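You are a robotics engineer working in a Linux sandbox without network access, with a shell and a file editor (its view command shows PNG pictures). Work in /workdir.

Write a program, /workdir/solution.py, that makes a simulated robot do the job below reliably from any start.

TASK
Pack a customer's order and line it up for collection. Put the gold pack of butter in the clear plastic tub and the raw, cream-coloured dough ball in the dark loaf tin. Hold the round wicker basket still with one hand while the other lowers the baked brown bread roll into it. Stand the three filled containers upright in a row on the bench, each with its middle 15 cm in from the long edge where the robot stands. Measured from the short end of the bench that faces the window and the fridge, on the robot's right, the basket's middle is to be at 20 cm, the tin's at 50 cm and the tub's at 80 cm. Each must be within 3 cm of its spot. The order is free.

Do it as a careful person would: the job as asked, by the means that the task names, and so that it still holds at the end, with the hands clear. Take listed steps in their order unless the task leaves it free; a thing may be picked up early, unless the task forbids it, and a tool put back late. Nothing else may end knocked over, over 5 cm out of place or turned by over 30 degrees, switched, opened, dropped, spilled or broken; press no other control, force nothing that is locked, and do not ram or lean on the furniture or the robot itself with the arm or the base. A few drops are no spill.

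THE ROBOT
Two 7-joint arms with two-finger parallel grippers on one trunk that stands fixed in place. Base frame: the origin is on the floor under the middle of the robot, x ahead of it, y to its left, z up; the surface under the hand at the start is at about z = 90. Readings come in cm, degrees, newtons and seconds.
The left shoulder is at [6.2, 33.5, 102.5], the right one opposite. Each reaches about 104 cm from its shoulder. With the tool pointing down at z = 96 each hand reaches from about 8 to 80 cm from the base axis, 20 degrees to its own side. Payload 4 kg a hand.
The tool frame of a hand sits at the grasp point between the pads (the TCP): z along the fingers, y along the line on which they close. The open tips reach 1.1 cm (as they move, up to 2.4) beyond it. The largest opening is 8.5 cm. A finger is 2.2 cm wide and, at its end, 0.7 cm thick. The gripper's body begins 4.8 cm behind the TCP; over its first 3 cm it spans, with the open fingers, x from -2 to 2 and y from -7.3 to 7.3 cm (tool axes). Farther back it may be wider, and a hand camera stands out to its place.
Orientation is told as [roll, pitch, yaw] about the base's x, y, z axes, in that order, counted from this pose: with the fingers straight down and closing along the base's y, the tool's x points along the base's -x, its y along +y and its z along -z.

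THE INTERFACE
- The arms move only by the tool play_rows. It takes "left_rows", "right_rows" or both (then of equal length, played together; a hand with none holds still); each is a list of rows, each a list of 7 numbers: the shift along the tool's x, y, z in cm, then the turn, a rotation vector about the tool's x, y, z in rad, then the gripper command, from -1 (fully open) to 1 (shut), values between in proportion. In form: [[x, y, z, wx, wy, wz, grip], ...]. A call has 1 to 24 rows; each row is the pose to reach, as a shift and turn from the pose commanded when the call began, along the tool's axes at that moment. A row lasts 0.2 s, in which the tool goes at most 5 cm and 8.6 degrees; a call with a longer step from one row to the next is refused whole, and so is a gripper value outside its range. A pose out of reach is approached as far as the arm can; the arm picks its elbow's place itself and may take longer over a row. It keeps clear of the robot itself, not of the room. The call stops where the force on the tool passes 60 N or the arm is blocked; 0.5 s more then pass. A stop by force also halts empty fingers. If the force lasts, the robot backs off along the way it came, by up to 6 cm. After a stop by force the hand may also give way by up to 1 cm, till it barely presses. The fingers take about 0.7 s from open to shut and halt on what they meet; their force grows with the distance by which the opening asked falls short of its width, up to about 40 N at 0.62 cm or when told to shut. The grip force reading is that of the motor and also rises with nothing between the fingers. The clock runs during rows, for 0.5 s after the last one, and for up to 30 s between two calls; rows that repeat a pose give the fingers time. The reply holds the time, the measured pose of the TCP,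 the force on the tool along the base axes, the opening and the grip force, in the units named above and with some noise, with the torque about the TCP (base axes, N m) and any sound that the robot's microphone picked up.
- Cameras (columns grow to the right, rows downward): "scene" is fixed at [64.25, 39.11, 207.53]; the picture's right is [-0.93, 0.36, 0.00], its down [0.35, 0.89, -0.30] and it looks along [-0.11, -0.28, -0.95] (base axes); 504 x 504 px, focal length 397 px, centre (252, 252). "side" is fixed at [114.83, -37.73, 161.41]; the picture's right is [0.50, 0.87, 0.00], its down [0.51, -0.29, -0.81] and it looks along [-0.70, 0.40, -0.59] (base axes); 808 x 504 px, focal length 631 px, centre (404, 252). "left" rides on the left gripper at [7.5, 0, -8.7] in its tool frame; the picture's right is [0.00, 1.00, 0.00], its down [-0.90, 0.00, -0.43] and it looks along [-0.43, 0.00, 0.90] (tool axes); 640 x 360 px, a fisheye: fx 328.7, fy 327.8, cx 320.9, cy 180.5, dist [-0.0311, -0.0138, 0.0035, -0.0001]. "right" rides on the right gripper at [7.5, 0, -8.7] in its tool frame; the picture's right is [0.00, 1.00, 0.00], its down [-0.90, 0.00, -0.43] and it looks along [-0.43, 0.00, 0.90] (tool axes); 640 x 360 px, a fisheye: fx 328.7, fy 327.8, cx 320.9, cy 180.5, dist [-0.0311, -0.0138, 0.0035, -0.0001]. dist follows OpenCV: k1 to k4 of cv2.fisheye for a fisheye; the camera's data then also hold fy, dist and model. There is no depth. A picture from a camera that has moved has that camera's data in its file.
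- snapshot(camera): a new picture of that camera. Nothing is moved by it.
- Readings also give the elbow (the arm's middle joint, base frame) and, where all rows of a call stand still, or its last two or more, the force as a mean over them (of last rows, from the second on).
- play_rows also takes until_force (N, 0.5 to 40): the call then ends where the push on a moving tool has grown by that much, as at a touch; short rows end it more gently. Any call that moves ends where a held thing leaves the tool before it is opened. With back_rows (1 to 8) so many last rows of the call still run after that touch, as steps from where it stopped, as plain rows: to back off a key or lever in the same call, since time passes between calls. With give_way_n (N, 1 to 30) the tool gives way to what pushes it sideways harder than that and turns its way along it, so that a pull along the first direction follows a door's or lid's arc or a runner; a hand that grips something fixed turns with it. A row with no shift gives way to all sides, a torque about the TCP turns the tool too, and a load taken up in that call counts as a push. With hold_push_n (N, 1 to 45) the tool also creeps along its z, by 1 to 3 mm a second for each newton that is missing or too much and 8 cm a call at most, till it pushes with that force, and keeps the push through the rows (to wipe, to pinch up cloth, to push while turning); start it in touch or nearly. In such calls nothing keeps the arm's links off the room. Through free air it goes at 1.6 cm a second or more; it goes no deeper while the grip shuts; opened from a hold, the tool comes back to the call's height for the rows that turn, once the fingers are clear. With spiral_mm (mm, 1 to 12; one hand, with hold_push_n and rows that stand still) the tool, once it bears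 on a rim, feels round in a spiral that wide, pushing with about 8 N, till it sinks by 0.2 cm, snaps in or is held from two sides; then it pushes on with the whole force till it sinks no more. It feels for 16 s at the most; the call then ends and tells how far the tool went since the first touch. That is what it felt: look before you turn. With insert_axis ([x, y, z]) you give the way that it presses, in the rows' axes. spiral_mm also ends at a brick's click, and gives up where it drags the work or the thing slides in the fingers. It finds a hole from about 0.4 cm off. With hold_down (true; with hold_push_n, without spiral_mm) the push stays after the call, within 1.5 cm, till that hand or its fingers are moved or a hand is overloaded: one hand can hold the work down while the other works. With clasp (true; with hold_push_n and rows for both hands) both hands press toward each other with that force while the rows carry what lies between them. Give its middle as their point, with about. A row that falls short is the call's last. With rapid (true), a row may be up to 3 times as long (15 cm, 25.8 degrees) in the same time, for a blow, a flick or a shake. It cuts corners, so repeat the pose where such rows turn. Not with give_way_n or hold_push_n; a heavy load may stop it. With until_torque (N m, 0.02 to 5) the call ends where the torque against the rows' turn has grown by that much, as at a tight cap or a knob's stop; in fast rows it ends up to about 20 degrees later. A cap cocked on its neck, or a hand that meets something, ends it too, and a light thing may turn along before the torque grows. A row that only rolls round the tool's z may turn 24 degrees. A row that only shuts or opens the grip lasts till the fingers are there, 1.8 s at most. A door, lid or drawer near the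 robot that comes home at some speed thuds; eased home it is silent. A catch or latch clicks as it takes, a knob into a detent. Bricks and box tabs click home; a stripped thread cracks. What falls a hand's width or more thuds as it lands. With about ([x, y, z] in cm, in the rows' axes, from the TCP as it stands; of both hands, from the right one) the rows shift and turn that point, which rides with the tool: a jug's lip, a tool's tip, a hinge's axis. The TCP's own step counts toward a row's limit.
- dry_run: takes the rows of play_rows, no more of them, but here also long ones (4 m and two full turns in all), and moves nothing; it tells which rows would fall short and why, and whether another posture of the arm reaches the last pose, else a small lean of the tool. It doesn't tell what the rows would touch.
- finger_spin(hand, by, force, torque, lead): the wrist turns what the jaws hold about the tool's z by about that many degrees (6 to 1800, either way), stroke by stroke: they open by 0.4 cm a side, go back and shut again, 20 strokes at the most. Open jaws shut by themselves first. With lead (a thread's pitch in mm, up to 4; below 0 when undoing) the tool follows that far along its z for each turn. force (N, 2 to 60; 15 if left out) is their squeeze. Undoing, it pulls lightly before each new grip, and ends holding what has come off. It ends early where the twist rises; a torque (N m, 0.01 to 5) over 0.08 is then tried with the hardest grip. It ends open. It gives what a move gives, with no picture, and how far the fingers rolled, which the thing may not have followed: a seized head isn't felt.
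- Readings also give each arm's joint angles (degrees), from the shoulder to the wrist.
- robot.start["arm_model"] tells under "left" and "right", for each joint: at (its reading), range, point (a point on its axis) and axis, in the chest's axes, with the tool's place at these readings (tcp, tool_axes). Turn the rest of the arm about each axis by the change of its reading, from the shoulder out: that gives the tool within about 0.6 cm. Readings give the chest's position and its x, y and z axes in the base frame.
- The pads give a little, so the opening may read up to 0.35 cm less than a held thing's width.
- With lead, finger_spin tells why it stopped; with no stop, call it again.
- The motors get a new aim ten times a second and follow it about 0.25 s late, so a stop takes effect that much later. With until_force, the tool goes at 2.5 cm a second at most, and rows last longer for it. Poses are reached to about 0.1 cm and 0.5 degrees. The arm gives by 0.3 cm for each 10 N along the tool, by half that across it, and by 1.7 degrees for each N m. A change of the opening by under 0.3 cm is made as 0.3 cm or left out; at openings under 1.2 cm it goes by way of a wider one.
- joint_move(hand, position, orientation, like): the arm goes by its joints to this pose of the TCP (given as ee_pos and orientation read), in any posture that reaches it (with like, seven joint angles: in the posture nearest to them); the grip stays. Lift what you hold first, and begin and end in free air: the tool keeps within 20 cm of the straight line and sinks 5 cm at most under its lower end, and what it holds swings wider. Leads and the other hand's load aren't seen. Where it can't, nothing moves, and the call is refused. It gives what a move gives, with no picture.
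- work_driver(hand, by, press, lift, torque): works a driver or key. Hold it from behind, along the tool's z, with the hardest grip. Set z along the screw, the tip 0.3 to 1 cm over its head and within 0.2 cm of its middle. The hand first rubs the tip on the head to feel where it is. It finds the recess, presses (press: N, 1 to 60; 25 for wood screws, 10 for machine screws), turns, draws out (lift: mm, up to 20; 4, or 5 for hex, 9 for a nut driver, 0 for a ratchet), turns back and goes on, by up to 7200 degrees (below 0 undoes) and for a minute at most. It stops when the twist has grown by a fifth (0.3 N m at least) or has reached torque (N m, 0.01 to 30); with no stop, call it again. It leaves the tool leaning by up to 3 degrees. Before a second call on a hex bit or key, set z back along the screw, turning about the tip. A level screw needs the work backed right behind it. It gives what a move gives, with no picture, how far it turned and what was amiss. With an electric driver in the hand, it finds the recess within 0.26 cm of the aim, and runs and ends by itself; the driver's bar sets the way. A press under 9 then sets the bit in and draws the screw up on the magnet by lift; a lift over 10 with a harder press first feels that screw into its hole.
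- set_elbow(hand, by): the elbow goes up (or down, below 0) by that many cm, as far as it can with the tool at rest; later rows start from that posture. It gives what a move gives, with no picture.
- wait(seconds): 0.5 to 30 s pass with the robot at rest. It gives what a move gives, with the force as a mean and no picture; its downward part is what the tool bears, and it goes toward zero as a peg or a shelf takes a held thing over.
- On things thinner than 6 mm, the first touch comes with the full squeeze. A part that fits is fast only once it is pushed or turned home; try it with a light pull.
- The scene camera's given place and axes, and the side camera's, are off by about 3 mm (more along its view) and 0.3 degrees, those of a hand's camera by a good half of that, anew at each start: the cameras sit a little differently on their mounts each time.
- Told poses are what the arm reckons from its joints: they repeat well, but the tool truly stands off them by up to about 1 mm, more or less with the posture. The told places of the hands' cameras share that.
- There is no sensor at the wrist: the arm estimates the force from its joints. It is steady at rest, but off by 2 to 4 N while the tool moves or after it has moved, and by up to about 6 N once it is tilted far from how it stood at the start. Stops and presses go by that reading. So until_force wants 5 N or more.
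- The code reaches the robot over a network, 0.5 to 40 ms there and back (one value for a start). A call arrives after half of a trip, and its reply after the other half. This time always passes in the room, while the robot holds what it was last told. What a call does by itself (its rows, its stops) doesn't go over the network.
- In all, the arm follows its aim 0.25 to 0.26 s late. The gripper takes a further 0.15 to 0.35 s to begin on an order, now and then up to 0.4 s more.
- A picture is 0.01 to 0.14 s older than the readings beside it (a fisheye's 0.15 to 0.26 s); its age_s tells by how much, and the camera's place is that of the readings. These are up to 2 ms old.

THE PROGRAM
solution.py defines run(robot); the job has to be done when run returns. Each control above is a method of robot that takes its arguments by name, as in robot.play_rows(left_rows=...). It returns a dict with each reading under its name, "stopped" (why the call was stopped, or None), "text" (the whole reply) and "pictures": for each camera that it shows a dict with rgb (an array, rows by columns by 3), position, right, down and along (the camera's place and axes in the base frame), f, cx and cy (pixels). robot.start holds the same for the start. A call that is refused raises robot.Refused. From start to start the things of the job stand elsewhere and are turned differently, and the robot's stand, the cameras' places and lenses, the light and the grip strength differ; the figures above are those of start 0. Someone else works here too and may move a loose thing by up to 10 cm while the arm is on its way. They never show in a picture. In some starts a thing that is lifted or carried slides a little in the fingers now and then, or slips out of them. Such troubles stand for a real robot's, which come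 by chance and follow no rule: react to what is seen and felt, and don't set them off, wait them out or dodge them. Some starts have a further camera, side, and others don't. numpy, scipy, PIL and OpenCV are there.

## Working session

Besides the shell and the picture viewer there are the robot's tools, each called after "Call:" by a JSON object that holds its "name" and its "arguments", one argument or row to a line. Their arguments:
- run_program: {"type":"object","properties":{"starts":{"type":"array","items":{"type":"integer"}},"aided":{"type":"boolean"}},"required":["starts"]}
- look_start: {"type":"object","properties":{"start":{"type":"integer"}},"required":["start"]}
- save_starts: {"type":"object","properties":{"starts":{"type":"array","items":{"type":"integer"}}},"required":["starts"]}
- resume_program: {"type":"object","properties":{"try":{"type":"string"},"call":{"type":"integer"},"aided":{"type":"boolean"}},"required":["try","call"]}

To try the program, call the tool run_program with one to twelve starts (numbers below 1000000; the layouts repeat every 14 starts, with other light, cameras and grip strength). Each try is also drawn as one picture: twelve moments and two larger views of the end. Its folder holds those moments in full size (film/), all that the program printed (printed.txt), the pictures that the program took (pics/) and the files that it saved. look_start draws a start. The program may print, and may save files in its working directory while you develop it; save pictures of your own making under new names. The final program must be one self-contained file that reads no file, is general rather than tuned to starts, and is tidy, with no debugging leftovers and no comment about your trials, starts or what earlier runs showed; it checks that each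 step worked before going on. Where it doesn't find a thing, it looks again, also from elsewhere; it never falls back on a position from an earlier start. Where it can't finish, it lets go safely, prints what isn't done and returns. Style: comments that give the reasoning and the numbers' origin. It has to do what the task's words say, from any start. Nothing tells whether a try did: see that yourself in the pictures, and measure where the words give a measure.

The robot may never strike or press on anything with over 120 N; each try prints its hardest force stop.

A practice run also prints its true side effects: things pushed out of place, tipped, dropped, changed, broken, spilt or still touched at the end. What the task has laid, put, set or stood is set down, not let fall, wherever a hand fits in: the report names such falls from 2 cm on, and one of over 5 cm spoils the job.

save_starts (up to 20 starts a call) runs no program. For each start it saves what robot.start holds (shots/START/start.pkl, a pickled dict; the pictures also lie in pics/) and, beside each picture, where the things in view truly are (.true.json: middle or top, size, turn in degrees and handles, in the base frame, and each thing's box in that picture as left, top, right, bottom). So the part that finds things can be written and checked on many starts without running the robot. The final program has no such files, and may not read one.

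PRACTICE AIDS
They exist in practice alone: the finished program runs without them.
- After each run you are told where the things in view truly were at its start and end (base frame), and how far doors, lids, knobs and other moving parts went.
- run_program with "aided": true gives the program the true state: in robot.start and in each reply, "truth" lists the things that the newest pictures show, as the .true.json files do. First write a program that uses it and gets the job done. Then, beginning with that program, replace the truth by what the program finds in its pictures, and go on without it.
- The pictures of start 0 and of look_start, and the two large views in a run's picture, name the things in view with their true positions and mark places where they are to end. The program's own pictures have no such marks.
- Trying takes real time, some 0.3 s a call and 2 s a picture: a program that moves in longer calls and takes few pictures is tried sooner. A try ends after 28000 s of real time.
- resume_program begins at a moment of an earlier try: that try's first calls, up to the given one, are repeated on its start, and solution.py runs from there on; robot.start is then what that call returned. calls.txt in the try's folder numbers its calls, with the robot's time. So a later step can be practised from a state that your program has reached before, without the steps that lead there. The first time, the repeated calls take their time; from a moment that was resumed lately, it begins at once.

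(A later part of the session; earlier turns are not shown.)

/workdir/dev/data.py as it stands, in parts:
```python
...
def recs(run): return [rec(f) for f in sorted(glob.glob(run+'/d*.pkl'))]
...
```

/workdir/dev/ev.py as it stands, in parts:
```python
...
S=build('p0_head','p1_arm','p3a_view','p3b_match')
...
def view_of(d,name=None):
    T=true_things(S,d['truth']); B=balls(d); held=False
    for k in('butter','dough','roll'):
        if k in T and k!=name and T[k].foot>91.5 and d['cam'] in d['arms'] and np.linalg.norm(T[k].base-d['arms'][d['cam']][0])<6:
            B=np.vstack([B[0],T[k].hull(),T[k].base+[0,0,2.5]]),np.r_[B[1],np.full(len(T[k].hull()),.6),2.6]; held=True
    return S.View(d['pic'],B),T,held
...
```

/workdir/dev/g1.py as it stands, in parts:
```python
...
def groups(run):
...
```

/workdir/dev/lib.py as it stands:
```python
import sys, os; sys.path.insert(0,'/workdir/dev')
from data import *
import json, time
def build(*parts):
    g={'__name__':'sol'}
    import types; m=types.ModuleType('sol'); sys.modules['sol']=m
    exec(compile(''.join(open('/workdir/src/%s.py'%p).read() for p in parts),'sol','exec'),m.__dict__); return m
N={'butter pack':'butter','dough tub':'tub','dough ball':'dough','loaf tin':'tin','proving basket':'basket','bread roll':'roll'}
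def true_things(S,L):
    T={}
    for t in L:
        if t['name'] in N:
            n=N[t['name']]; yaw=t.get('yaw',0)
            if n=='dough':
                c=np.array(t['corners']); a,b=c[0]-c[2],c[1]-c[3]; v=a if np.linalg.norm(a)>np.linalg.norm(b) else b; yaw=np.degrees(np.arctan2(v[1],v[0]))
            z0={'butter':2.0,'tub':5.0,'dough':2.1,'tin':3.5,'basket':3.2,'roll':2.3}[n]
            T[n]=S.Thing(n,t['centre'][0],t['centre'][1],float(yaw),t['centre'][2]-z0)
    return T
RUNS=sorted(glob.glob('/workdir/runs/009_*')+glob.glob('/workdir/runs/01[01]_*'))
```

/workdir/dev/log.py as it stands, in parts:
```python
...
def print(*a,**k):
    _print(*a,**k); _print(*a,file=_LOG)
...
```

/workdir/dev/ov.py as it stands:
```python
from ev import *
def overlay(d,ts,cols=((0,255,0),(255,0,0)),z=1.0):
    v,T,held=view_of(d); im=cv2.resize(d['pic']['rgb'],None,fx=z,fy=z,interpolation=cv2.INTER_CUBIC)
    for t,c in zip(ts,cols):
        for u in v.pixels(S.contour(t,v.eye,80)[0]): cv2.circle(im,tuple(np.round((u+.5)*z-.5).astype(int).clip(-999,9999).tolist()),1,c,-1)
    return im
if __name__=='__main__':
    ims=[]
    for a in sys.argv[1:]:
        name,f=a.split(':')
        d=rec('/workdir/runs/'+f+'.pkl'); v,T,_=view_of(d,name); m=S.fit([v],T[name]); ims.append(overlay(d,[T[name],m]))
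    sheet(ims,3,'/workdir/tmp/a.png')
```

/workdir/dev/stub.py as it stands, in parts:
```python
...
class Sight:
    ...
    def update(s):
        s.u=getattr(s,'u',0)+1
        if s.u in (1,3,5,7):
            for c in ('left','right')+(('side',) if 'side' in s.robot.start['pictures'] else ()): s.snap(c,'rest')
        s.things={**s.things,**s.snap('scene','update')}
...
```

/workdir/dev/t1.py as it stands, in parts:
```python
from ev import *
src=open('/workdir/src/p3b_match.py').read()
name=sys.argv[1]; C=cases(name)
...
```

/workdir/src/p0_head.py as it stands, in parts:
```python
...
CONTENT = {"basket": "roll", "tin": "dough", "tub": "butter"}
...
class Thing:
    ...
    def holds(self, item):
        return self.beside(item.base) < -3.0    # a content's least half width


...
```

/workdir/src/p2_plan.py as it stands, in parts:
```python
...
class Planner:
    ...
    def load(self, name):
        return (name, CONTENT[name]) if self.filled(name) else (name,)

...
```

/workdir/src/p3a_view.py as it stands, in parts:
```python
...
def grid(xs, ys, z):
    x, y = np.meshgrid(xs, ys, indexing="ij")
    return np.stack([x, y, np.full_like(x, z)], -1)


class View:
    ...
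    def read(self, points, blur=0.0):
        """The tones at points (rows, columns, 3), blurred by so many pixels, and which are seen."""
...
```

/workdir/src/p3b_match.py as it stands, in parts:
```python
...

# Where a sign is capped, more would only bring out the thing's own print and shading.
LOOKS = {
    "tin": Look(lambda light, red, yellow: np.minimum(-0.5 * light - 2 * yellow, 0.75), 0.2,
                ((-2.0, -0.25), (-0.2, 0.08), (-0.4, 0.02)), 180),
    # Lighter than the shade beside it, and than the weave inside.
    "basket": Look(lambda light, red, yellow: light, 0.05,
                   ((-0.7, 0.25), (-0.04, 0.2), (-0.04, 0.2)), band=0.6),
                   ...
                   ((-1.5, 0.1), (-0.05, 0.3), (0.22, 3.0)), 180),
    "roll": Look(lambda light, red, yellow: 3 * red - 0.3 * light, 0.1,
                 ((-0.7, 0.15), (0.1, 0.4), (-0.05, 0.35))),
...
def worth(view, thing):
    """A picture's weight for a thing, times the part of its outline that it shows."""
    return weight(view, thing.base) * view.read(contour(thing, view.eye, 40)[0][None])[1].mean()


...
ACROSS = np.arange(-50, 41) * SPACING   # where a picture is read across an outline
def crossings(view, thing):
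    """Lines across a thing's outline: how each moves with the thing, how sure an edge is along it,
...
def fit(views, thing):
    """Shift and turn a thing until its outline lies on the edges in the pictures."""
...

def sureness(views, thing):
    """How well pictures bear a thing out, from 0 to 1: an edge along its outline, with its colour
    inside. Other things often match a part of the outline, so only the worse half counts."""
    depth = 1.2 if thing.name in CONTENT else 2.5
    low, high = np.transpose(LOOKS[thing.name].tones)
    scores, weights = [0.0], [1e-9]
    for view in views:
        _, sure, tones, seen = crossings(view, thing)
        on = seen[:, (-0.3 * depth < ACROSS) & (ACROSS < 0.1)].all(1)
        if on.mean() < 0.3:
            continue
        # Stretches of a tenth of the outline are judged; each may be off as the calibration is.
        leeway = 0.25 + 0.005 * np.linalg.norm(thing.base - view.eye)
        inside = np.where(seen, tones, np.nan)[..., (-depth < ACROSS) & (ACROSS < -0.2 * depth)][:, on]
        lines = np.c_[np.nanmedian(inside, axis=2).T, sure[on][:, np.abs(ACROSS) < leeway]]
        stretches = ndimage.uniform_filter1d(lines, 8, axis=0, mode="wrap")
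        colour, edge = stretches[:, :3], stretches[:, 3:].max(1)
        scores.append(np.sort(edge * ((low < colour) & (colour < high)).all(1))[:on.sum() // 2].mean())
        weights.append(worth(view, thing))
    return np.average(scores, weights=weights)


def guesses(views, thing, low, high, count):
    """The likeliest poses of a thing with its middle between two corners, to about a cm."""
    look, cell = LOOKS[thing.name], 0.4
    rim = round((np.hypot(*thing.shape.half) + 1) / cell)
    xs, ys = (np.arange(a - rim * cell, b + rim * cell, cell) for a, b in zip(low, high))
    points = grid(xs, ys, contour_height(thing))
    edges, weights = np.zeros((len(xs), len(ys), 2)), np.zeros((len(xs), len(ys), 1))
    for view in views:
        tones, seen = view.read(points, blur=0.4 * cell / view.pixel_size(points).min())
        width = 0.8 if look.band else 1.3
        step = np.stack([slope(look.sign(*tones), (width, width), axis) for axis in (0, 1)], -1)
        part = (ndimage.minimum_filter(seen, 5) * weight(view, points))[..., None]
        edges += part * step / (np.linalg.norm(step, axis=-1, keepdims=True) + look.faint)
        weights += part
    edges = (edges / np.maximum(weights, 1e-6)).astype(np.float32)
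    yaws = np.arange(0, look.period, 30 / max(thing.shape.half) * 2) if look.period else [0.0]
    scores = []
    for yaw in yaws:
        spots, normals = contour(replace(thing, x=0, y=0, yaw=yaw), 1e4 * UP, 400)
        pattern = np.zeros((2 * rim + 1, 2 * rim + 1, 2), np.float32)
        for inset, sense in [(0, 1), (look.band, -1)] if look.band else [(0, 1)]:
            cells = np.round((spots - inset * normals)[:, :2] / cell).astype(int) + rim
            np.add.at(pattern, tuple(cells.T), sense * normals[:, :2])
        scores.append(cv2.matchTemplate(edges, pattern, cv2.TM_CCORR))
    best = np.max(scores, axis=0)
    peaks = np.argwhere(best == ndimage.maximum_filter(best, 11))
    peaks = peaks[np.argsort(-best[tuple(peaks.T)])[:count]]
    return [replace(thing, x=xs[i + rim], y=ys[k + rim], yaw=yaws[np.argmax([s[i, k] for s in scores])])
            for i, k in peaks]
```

```bash
cd /workdir && python3 - <<'E'
s=open('src/p3b_match.py').read()
a=s.index('def sureness'); b=s.index('def guesses')
s=s[:a]+'''def sureness(views, thing):
    """How well pictures bear a thing out, from 0 to 1: an edge along its outline, with its colour
    inside. Other things often match a part of the outline, so only the worse half counts."""
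    depth = 1.2 if thing.name in CONTENT else 3.0
    low, high = np.transpose(LOOKS[thing.name].tones)
    scores, weights = [0.0], [1e-9]
    for view in views:
        _, sure, tones, seen = crossings(view, thing)
        on, inside = seen[:, ACROSS == 0].ravel(), seen & (-depth < ACROSS) & (ACROSS < -0.3 * depth)
        if on.mean() < 0.35 or not inside.any():
            continue
        # Stretches of a tenth of the outline are judged; each may be off as the calibration is.
        leeway = 0.25 + 0.005 * np.linalg.norm(thing.base - view.eye)
        stretches = ndimage.uniform_filter1d(sure[on][:, np.abs(ACROSS) < leeway], 8, 0, mode="wrap")
        colour = np.median(tones[:, inside], axis=1)
        if np.all((low < colour) & (colour < high)):
            scores.append(np.sort(stretches.max(1))[:on.sum() // 2].mean())
        else:
            scores.append(0.0)
        weights.append(worth(view, thing))
    return np.average(scores, weights=weights)


'''+s[b:]
s=s.replace("lambda light, red, yellow: 3 * red - 0.3 * light, 0.1","lambda light, red, yellow: np.clip(3 * red - 0.3 * light, 0.2, 0.8), 0.1")
s=s.replace("# Where a sign is capped, more would only bring out the thing's own print and shading.","# Where a sign is clipped, more would only bring out the thing's print or the grain of the wood.")
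open('src/p3b_match.py','w').write(s)
E
export OMP_NUM_THREADS=1 OPENBLAS_NUM_THREADS=1; python3 dev/g1.py | grep -v basket; python3 - <<'E'
import pickle,numpy as np
A=pickle.load(open('/workdir/tmp/g1.pkl','rb'))
for k in sorted(A):
    L=[r for r in A[k] if r[3]<.27 or r[4]>.38 or r[1]>1.5 or (abs(r[2])>45)]
    for r in L[:5]: print(k,np.round(r[:5],2).tolist(),r[5],r[6][:1])
E
```

```text
butter  inspect  n 42 miss 0 err 0.23 0.53 yaw>10: 0 max 5 sure [0.42 0.42 0.46] false [0.   0.06 0.22] margin 0.31
butter  rest     n 38 miss 0 err 0.35 0.68 yaw>10: 0 max 5 sure [0.51 0.54 0.58] false [0.   0.16 0.17] margin 0.39
butter  scene    n 42 miss 0 err 0.64 1.02 yaw>10: 0 max 5 sure [0.52 0.54 0.66] false [0.  0.  0.2] margin 0.41
butter  survey   n 19 miss 1 err 0.31 0.60 yaw>10: 0 max 5 sure [0.12 0.37 0.55] false [0.   0.09 0.17] margin 0.12
butter* inspect  n 18 miss 0 err 0.28 0.45 yaw>10: 0 max 2 sure [0.43 0.44 0.48] false [0. 0. 0.] margin 0.43
butter* rest     n  9 miss 0 err 0.32 0.67 yaw>10: 0 max 3 sure [0.42 0.43 0.51] false [0.   0.12 0.19] margin 0.32
butter* scene    n 16 miss 1 err 0.69 1.96 yaw>10: 1 max 74 sure [0.   0.29 0.67] false [0. 0. 0.] margin 0.00
dough   inspect  n 38 miss 0 err 0.35 0.76 yaw>10: 1 max 10 sure [0.51 0.61 0.67] false [0.14 0.23 0.3 ] margin 0.42
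dough   rest     n 29 miss 0 err 0.47 0.98 yaw>10: 27 max 40 sure [0.6  0.64 0.67] false [0.   0.14 0.26] margin 0.46
dough   scene    n 35 miss 0 err 0.63 1.29 yaw>10: 6 max 23 sure [0.69 0.7  0.72] false [0.   0.33 0.36] margin 0.33
dough   survey   n 19 miss 0 err 0.55 1.12 yaw>10: 7 max 25 sure [0.53 0.54 0.59] false [0.  0.2 0.3] margin 0.23
dough*  inspect  n 19 miss 0 err 0.84 2.43 yaw>10: 0 max 0 sure [0.13 0.14 0.48] false [0.19 0.25 0.3 ] margin -0.16
dough*  rest     n 18 miss 0 err 0.35 0.84 yaw>10: 0 max 0 sure [0.81 0.81 0.88] false [0.   0.03 0.21] margin 0.63
dough*  scene    n 23 miss 0 err 0.76 1.31 yaw>10: 0 max 0 sure [0.   0.83 0.88] false [0.   0.27 0.32] margin 0.00
roll    inspect  n 38 miss 0 err 0.30 0.89 yaw>10: 0 max 0 sure [0.32 0.38 0.65] false [0.   0.14 0.25] margin 0.07
roll    rest     n 12 miss 0 err 0.34 0.63 yaw>10: 0 max 0 sure [0.6  0.61 0.65] false [0.22 0.27 0.28] margin 0.37
roll    scene    n  1 miss 0 err 0.92 0.92 yaw>10: 0 max 0 sure [0.64 0.64 0.64] false [0.18 0.18 0.18] margin 0.47
roll    survey   n 19 miss 0 err 0.24 0.50 yaw>10: 0 max 0 sure [0.56 0.57 0.63] false [0.18 0.28 0.3 ] margin 0.34
roll*   inspect  n 19 miss 0 err 0.38 0.66 yaw>10: 0 max 0 sure [0.17 0.27 0.35] false [0.12 0.17 0.18] margin 0.13
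roll*   rest     n 35 miss 0 err 0.48 0.81 yaw>10: 0 max 0 sure [0.44 0.45 0.53] false [0.25 0.3  0.31] margin 0.15
roll*   scene    n 57 miss 5 err 0.75 1.94 yaw>10: 0 max 0 sure [0.17 0.29 0.58] false [0.28 0.36 0.46] margin -0.20
tin     inspect  n 94 miss 21 err 0.37 2.22 yaw>10: 0 max 2 sure [0.22 0.32 0.43] false [0.1  0.39 0.6 ] margin -0.30
tin     rest     n 47 miss 0 err 0.36 0.71 yaw>10: 0 max 3 sure [0.37 0.41 0.52] false [0.05 0.12 0.15] margin 0.27
tin     scene    n 58 miss 0 err 0.55 0.73 yaw>10: 0 max 1 sure [0.44 0.48 0.66] false [0.05 0.17 0.22] margin 0.40
tin     survey   n 19 miss 0 err 0.20 0.41 yaw>10: 0 max 1 sure [0.52 0.52 0.55] false [0.06 0.17 0.19] margin 0.36
tub     inspect  n103 miss 0 err 0.26 2.00 yaw>10: 3 max 90 sure [0.   0.39 0.49] false [0.24 0.35 0.46] margin -0.04
tub     rest     n 47 miss 0 err 0.31 0.51 yaw>10: 0 max 2 sure [0.43 0.48 0.54] false [0.16 0.31 0.31] margin 0.19
tub     scene    n 58 miss 0 err 0.53 0.79 yaw>10: 0 max 2 sure [0.33 0.35 0.56] false [0.   0.4  0.43] margin 0.02
tub     survey   n 19 miss 0 err 0.32 0.69 yaw>10: 0 max 3 sure [0.31 0.32 0.44] false [0.2  0.32 0.37] margin 0.06
('butter', 'survey') [0.0, 0.53, -0.67, 0.12, 0.0] 011_start22/d008 [[6.0, 6.0, 91]]
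('butter*', 'scene') [0.0, 1.96, 74.25, 0.0, 0.0] 011_start6/d042 [[38.0, 73.0, 4]]
('dough*', 'inspect') [0.0, 2.43, 0.0, 0.16, 0.0] 011_start10/d032 [[21.0, 41.0, 11]]
('dough*', 'inspect') [0.0, 2.26, 0.0, 0.13, 0.23] 011_start11/d032 [[22.0, 61.0, 13]]
('dough*', 'inspect') [0.0, 2.31, 0.0, 0.14, 0.3] 011_start22/d039 [[22.0, 40.0, 12]]
('dough*', 'scene') [0.0, 0.4, 0.0, 0.0, 0.0] 010_start8/d038 [[33.0, 126.0, 78]]
('roll*', 'inspect') [3.0, 0.66, 0.0, 0.17, 0.0] 010_start12/d011 [[47.0, 35.0, 21]]
('roll*', 'scene') [9.0, 1.25, 0.0, 0.36, 0.46] 010_start8/d012 [[10.0, 18.0, 28]]
('roll*', 'scene') [9.0, 1.2, 0.0, 0.23, 0.36] 010_start8/d024 [[47.0, 35.0, 35]]
('roll*', 'scene') [9.0, 1.94, 0.0, 0.17, 0.38] 010_start8/d038 [[47.0, 35.0, 35]]
('roll*', 'scene') [0.0, 1.53, 0.0, 0.57, 0.33] 011_start5/d040 [[55.0, 36.0, 43]]
('tin', 'inspect') [0.0, 1.72, 0.0, 0.44, 0.02] 010_start12/d018 [[25.0, 50.0, 7]]
('tin', 'inspect') [9.0, 0.4, 0.0, 0.56, 0.44] 010_start7/d018 [[20.0, 48.0, 3]]
('tin', 'inspect') [0.0, 1.88, 0.0, 0.38, 0.02] 010_start8/d018 [[23.0, 51.0, 6]]
('tin', 'inspect') [0.0, 0.17, -0.73, 0.29, 0.58] 010_start8/d029 [[21.0, 44.0, 8]]
('tin', 'inspect') [0.0, 0.43, -0.5, 0.22, 0.52] 011_start10/d031 [[20.0, 44.0, 8]]
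('tub', 'inspect') [0.0, 2.0, 89.79, 0.26, 0.26] 010_start9/d022 [[42.0, 86.0, 5]]
('tub', 'inspect') [0.0, 0.7, -89.25, 0.28, 0.32] 010_start9/d023 [[15.0, 74.0, 6]]
('tub', 'inspect') [0.0, 0.11, 0.3, 0.66, 0.46] 011_start14/d041 [[17.0, 80.0, 4]]
('tub', 'inspect') [3.0, 0.84, 89.54, 0.0, 0.0] 011_start6/d041 [[20.0, 75.0, 12]]
('tub', 'scene') [0.0, 0.73, -1.06, 0.66, 0.4] 010_start12/d038 [[12.0, 64.0, 16]]
('tub', 'scene') [0.0, 0.66, -0.86, 0.67, 0.4] 010_start2/d038 [[12.0, 64.0, 17]]
('tub', 'scene') [0.0, 0.62, 0.0, 0.67, 0.43] 010_start7/d042 [[12.0, 79.0, 4]]
('tub', 'scene') [0.0, 0.58, -1.36, 0.65, 0.43] 011_start23/d040 [[13.0, 64.0, 16]]
('tub', 'scene') [0.0, 0.72, -0.36, 0.65, 0.39] 011_start5/d040 [[12.0, 65.0, 16]]
```

```bash
cd /workdir && sed -i 's/np.clip(3 \* red - 0.3 \* light, 0.2, 0.8)/np.maximum(3 * red - 0.3 * light, 0.1)/' src/p3b_match.py && cat > dev/g5.py <<'E'
from ev import *
from g1 import groups
def job(run):
    A=[]
    for k,ds,name in groups(run):
        if k=='survey': continue
        V=[view_of(d,name)[0] for d in ds]; T={}
        for d in ds: T.update(true_things(S,d['truth']))
        for v in V: v.screens=[T[o] for o in('tin','basket') if o in T]
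        for c,i in S.CONTENT.items():
            if c not in T or (name and name not in(c,i)) or (i in T and T[i].foot>91.5): continue
            full=i in T and T[c].holds(T[i])
            g=S.Thing(i,T[c].x,T[c].y,T[i].yaw if full else T[c].yaw+90,90.7); f=S.fit(V,g)
            A.append(((i,k,full),(S.sureness(V,f),ds[-1]['file'][14:])))
    return A
import multiprocessing as mp
cv2.setNumThreads(1); A={}
for L in mp.Pool(2).map(job,RUNS):
    for k,r in L: A.setdefault(k,[]).append(r)
for k in sorted(A): print(k,len(A[k]),np.percentile([a[0] for a in A[k]],[0,5,50,95,100]),(min if k[2] else max)(A[k])[1])
R=recs('/workdir/runs/011_start22')[:8]; T=true_things(S,R[-1]['truth'])
for d in R:
    v=view_of(d)[0]; f=S.fit([v],T['butter']); print(d['cam'],d['tag'],'%.2f %.2f'%(S.worth(v,f),S.sureness([v],f)))
E
export OMP_NUM_THREADS=1 OPENBLAS_NUM_THREADS=1; python3 dev/g5.py; python3 dev/ov.py butter:011_start22/d001 butter:011_start22/d002 butter:011_start22/d008
```

```text
('butter', 'inspect', np.False_) 97 [0. 0. 0. 0. 0.] 011_start6/d039.pkl
('butter', 'inspect', np.True_) 47 [0.34 0.39 0.46 0.65 0.68] 010_start2/d036.pkl
('butter', 'rest', np.False_) 38 [0. 0. 0. 0. 0.] 011_start6/d036.pkl
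('butter', 'rest', np.True_) 9 [0.42 0.43 0.5  0.61 0.63] 011_start35/d050.pkl
('butter', 'scene', np.False_) 42 [0. 0. 0. 0. 0.] 011_start6/d026.pkl
('butter', 'scene', np.True_) 15 [0.39 0.41 0.67 0.72 0.72] 010_start13/d034.pkl
('dough', 'inspect', np.False_) 113 [0. 0. 0. 0. 0.] 011_start6/d029.pkl
('dough', 'inspect', np.True_) 19 [0.2  0.21 0.45 0.52 0.55] 011_start22/d039.pkl
('dough', 'rest', np.False_) 29 [0. 0. 0. 0. 0.] 011_start6/d022.pkl
('dough', 'rest', np.True_) 18 [0.81 0.81 0.87 0.9  0.9 ] 011_start47/d050.pkl
('dough', 'scene', np.False_) 35 [0. 0. 0. 0. 0.] 011_start6/d026.pkl
('dough', 'scene', np.True_) 23 [0.   0.34 0.88 0.9  0.91] 010_start8/d038.pkl
('roll', 'inspect', np.False_) 82 [0.   0.   0.   0.   0.11] 010_start7/d012.pkl
('roll', 'inspect', np.True_) 70 [0.24 0.3  0.42 0.57 0.59] 010_start12/d011.pkl
('roll', 'rest', np.False_) 12 [0. 0. 0. 0. 0.] 011_start6/d008.pkl
('roll', 'rest', np.True_) 35 [0.46 0.47 0.54 0.61 0.61] 011_start6/d022.pkl
('roll', 'scene', np.False_) 1 [0. 0. 0. 0. 0.] 011_start35/d012.pkl
('roll', 'scene', np.True_) 57 [0.51 0.54 0.6  0.72 0.73] 010_start12/d034.pkl
left survey 0.52 0.00
left survey 1.28 0.00
right survey 0.42 0.00
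right survey 0.00 0.00
left rest 0.24 0.00
right rest 0.00 0.00
side rest 1.65 0.64
scene update 1.56 0.53
```

View /workdir/tmp/a.png

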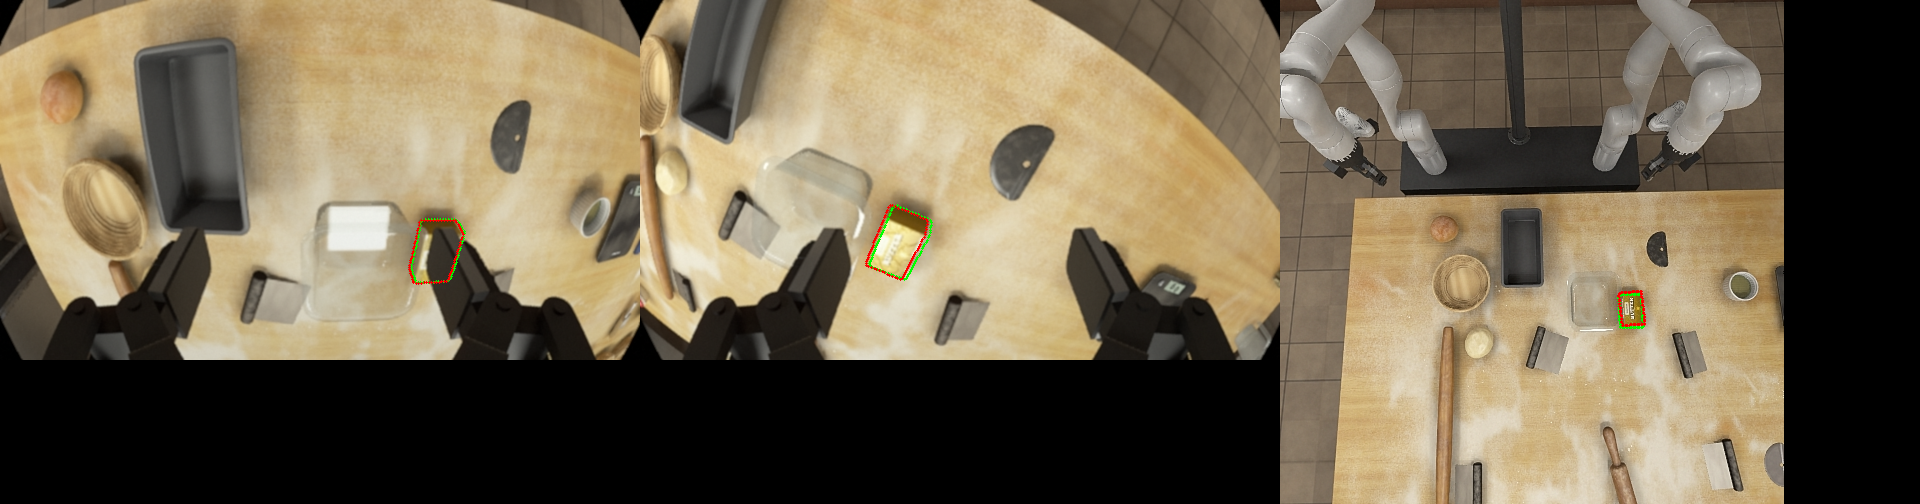

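```bash
cd /workdir && ls runs/011_start5 | grep -v pkl; grep -n "STEP" runs/011_start5/log.txt; awk '/STEP r dough/,/STEP l butter/' runs/011_start5/log.txt | cut -c1-135 | head -24; awk '/STEP r roll/,/STEP r basket/' runs/011_start5/log.txt | cut -c1-135 | head -24; cat > dev/b1.py <<'E'
from ev import *
for run in RUNS[::2]:
    R=recs(run); out=[]
    for d in [R[0],R[2],R[3],[d for d in R if d['cam']=='scene'][0]]:
        v=view_of(d)[0]; c=d['bench']; row=[]
        for pts in (S.grid(c[0]+np.array([-2.,-1.5]),c[1]+np.arange(2,100.),90),S.grid(c[0]+np.arange(2,50.),c[1]+np.array([-2.,-1.5]),90)):
            t,s=v.read(pts); row.append('%5.2f %5.2f'%(np.percentile(t[0,s],90),np.percentile(t[2,s],90)) if s.any() else '    -     -')
        out.append(' / '.join(row))
    print(' | '.join(out))
E
python3 dev/b1.py
```

```text
calls.txt
film
film.png
log.txt
pics
printed.txt
solution.py
7:STEP r roll>basket (40 -47 y-345 l24)>(62 -32 y-300 l24) m9.0 hold(64 -23 y170 l33)
30:STEP r basket (61 -23 y-172 l15)>(49 -33 y-172 l15) m6.9
42:STEP r tin (54 -6 y-180 l22)>(50 -17 y-180 l22) m8.4
54:STEP l tub (64 27 y67 l8)>(43 19 y90 l8) m8.4
66:STEP r dough>tin (83 -18 y-189 l24)>(50 -12 y-90 l24) m5.7
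80:STEP l butter>tub (46 49 y174 l0)>(50 19 y180 l0) m6.7
94:STEP l butter>tub (55 50 y172 l0)>(50 19 y180 l0) m6.4
STEP r dough>tin (83 -18 y-189 l24)>(50 -12 y-90 l24) m5.7
  . 148.6 r 12 [50.07, -17.12, 105.92] F [-1.1, -1.1, 1.4] o 8.49 0.0 J [-17, 22, -31, 84, -13, 72, 82]   
  . 153.2 r 20 [77.03, -16.92, 106.07] F [-0.7, 0.6, 1.5] o 8.49 0.0 J [19, 45, 6, 41, 6, 72, -26]   
  . 154.8 r 5 [80.74, -17.58, 97.49] F [-1.5, 0.8, 0.3] o 8.49 0.0 J [17, 52, 6, 42, 5, 64, -25]   
  . 157.8 r 7 [83.24, -17.94, 91.91] F [-0.4, 1.4, 1.7] o 8.49 0.0 J [16, 59, 6, 39, 5, 61, -25] {'until_force': 8.0}  
  . 159.5 r 6 [82.94, -17.84, 92.69] F [0.3, 0.7, 1.6] o 6.15 6.4 J [17, 58, 6, 39, 5, 61, -25]   
  . 161.2 r 6 [82.9, -17.96, 101.08] F [0.1, 1.0, -3.8] o 6.03 2.4 J [16, 58, 6, 24, 4, 76, -23]   
  . 164.9 r 15 [50.01, -11.69, 101.22] F [0.9, -0.1, -1.2] o 6.03 1.1 J [-16, 27, -40, 90, -6, 60, 73]   
  . 165.6 r 1 [50.14, -11.43, 101.12] F [0.3, -0.5, -1.1] o 6.03 1.9 J [-15, 28, -40, 89, -6, 60, 72]   
  . 169.1 r 9 [50.09, -11.53, 93.77] F [0.2, -0.3, -0.8] o 6.03 1.9 J [-14, 33, -39, 97, -4, 49, 74] {'until_force': 6.0}  
  . 171.5 r 6 [50.08, -11.54, 93.84] F [-0.2, -0.9, 0.3] o 8.52 0.0 J [-14, 33, -39, 97, -4, 49, 74]   
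  . 173.4 r 7 [50.08, -16.92, 105.99] F [0.3, -0.3, 0.4] o 8.52 0.1 J [-23, 24, -41, 84, -8, 70, 77]   
  . 174.1 r 1 [50.08, -17.11, 105.96] F [0.2, -1.5, 1.0] o 8.52 0.0 J [-23, 24, -41, 84, -8, 71, 78]   
  . 177.1 r 12 [29.94, -36.88, 121.54] F [0.9, 0.0, 1.4] o 8.52 0.0 J [-50, -9, -30, 82, -5, 106, 163]   
STEP l butter>tub (46 49 y174 l0)>(50 19 y180 l0) m6.7
STEP r roll>basket (40 -47 y-345 l24)>(62 -32 y-300 l24) m9.0 hold(64 -23 y170 l33)
  . 14.3 l 24 [57.67, -16.58, 107.17] F [-3.2, -2.3, 0.5] o 3.09 0.0 J [47, 35, 2, 61, 3, 53, -31]   
  . 15.1 l 1 [58.74, -18.84, 106.67] F [-3.2, -0.1, -0.5] o 3.09 0.1 J [48, 38, 4, 58, 2, 51, -36]   
  . 16.5 l 4 [61.79, -21.18, 100.85] F [-2.6, -1.3, 1.2] o 3.09 0.1 J [47, 45, 4, 55, 2, 47, -37]   
  . 19.5 l 7 [64.34, -23.19, 95.76] F [-2.8, -1.8, 1.6] o 3.09 0.1 J [47, 53, 4, 49, 2, 46, -36] {'until_force': 8.0}  
  . 21.8 l 6 [64.33, -23.21, 95.74] F [-2.8, -2.7, 1.5] o 0.81 40.1 J [47, 53, 4, 49, 2, 46, -36]   
  . 27.2 r 24 [31.96, -42.56, 113.79] F [0.4, 0.8, 1.1] o 8.52 0.0 J [-19, -12, 8, 102, -6, 82, 17]   
  . 32.6 r 24 [34.0, -48.2, 105.95] F [0.1, 1.9, 0.2] o 8.52 0.0 J [-44, -7, 5, 116, -24, 63, -107]   
  . 34.1 r 5 [37.68, -47.25, 97.42] F [-0.7, 0.5, -0.1] o 8.52 0.1 J [-40, 1, 2, 126, -30, 43, -102]   
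  . 37.1 r 7 [39.93, -46.61, 91.95] F [0.6, 0.1, 1.9] o 8.52 0.4 J [-39, 10, -1, 130, -38, 32, -95] {'until_force': 8.0}  
  . 38.8 r 6 [39.74, -46.75, 92.6] F [0.9, 0.6, 0.6] o 6.51 2.0 J [-38, 9, 0, 129, -36, 33, -98]   
  . 40.6 r 6 [39.71, -46.63, 100.35] F [0.8, 0.2, -1.2] o 6.51 1.6 J [-37, 0, 2, 120, -27, 48, -110]   
  . 43.4 r 11 [61.68, -33.58, 100.24] F [-0.2, 0.3, 0.0] o 6.51 1.9 J [-20, 31, -12, 79, -19, 64, -102]   
  . 46.6 r 8 [62.18, -31.64, 93.72] F [1.1, -0.2, 0.8] o 6.51 1.7 J [-18, 34, -12, 85, -20, 53, -100] {'until_force': 6.0}  
  . 48.8 r 6 [62.17, -31.66, 93.72] F [1.3, 0.0, 1.2] o 8.52 0.1 J [-19, 35, -13, 85, -19, 53, -101]   
  . 50.7 r 7 [59.43, -36.48, 106.06] F [-0.4, 0.6, -0.5] o 8.52 0.1 J [-24, 26, -11, 75, -19, 73, -101]   
  . 51.4 r 1 [59.33, -36.53, 105.91] F [-0.3, 0.7, -0.6] o 8.52 0.0 J [-24, 26, -11, 75, -19, 73, -101]   
  . 53.6 l 6 [64.31, -23.19, 95.74] F [-0.9, -2.5, 1.2] o 3.12 0.1 J [47, 53, 4, 49, 2, 46, -36]   
  . 55.7 l 7 [59.04, -19.1, 106.03] F [0.7, -0.9, -0.7] o 3.12 0.1 J [48, 39, 4, 57, 2, 52, -37]   
  . 61.0 l 24 [31.42, 34.85, 120.75] F [-1.3, -2.1, -2.8] o 8.49 0.1 J [5, -8, 9, 84, 0, 103, 144]   
  . 61.8 l 1 [29.93, 37.02, 121.5] F [-1.1, -2.1, -2.0] o 8.49 0.1 J [5, -9, 11, 83, 2, 105, 152]   
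  . 67.1 r 24 [42.52, -36.82, 114.86] F [1.5, -1.1, 0.4] o 8.52 0.1 J [-45, 6, -34, 83, -6, 88, 42]   
  . 71.3 r 18 [30.11, -36.97, 121.53] F [0.5, -0.3, 0.5] o 8.52 0.1 J [-48, -9, -30, 82, -5, 106, 163]   
STEP r basket (61 -23 y-172 l15)>(49 -33 y-172 l15) m6.9
-0.44 -0.02 / -0.91  0.11 | -0.39 -0.03 / -0.32 -0.04 | -0.47 -0.04 / -0.29 -0.04 | -0.57 -0.00 / -0.39 -0.06
-0.39 -0.03 / -0.68  0.12 | -0.44 -0.03 / -0.24 -0.08 | -0.35 -0.05 / -0.21 -0.06 | -0.56 -0.04 / -0.45 -0.08
-0.38 -0.06 / -0.07  0.11 | -0.34 -0.04 / -0.26 -0.06 | -0.31 -0.06 / -0.22 -0.06 | -0.43 -0.04 / -0.28 -0.07
-0.41 -0.03 / -0.83  0.02 | -0.34 -0.03 / -0.26 -0.06 | -0.36 -0.04 / -0.20 -0.04 | -0.47 -0.01 / -0.34 -0.07
-0.41 -0.04 / -0.76 -0.01 | -0.39 -0.04 / -0.30 -0.05 | -0.48 -0.04 / -0.34 -0.04 | -0.53  0.15 / -0.34 -0.06
-0.34 -0.04 / -0.70  0.10 | -0.38 -0.05 / -0.28 -0.06 | -0.47 -0.05 / -0.30 -0.05 | -0.55  0.22 / -0.36 -0.06
-0.35 -0.02 / -0.63 -0.03 | -0.45 -0.02 / -0.25 -0.06 | -0.47 -0.05 / -0.28 -0.05 | -0.53 -0.01 / -0.38 -0.08
-0.44 -0.01 / -0.77 -0.04 | -0.35 -0.03 / -0.25 -0.06 | -0.38 -0.05 / -0.26 -0.05 | -0.54 -0.02 / -0.32 -0.08
-0.33 -0.04 / -0.75 -0.02 | -0.34 -0.03 / -0.23 -0.05 | -0.34 -0.04 / -0.22 -0.05 | -0.43 -0.03 / -0.36 -0.07
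-0.46 -0.01 / -0.25  0.08 | -0.45 -0.02 / -0.40 -0.04 | -0.48 -0.05 / -0.39 -0.04 | -0.49 -0.02 / -0.41 -0.08
```

```bash
cd /workdir && python3 - <<'E'
import re,glob,collections,numpy as np
A=collections.defaultdict(list)
for f in glob.glob('runs/011_*/log.txt'):
    name=None
    for l in open(f):
        if l.startswith('STEP'): name=l.split()[2].split('>')[0]; k=0
        m=re.search(r' o ([\d.]+) ([\d.]+) J',l)
        if m:
            o,F=map(float,m.groups())
            if name in('roll','dough','butter') and 5<o<6.7:
                A[name,min(k,2)].append((F,o)); k+=1
            elif o>6.7 or 2.5<o<4.5: A['empty',0].append((F,o))
for k in sorted(A):
    a=np.array(A[k]); print(k,len(a),np.sort(a[:,0])[:6],np.percentile(a[:,0],[50,99,100]).round(1),'open',a[:,1].min(),a[:,1].max())
E
```

```text
('butter', 0) 14 [ 0.   9.7 10.9 12.4 13.  16.2] [16.3 21.3 21.5] open 5.85 6.22
('butter', 1) 14 [ 0.   0.   9.3 10.9 11.4 13.1] [16.  21.4 21.6] open 5.81 6.22
('butter', 2) 34 [ 9.6 10.7 10.8 10.8 11.4 11.6] [16.5 21.6 21.7] open 6.19 6.22
('dough', 0) 12 [2.2 3.9 4.5 4.5 4.6 4.6] [4.8 6.3 6.4] open 6.03 6.2
('dough', 1) 12 [1.1 1.6 1.7 2.  2.3 2.3] [2.3 2.5 2.5] open 5.99 6.12
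('dough', 2) 36 [1.1 1.1 1.2 1.3 1.4 1.4] [1.8 2.3 2.3] open 5.96 6.09
('empty', 0) 922 [0. 0. 0. 0. 0. 0.] [0.1 0.6 2.5] open 3.07 8.53
('roll', 0) 12 [1.6 1.6 1.6 1.9 2.  2. ] [2.  2.7 2.7] open 6.51 6.69
('roll', 1) 12 [1.1 1.2 1.2 1.3 1.4 1.6] [1.6 1.8 1.8] open 6.51 6.68
('roll', 2) 23 [0.9 1.2 1.2 1.3 1.3 1.3] [1.5 2.  2. ] open 6.51 6.68
```

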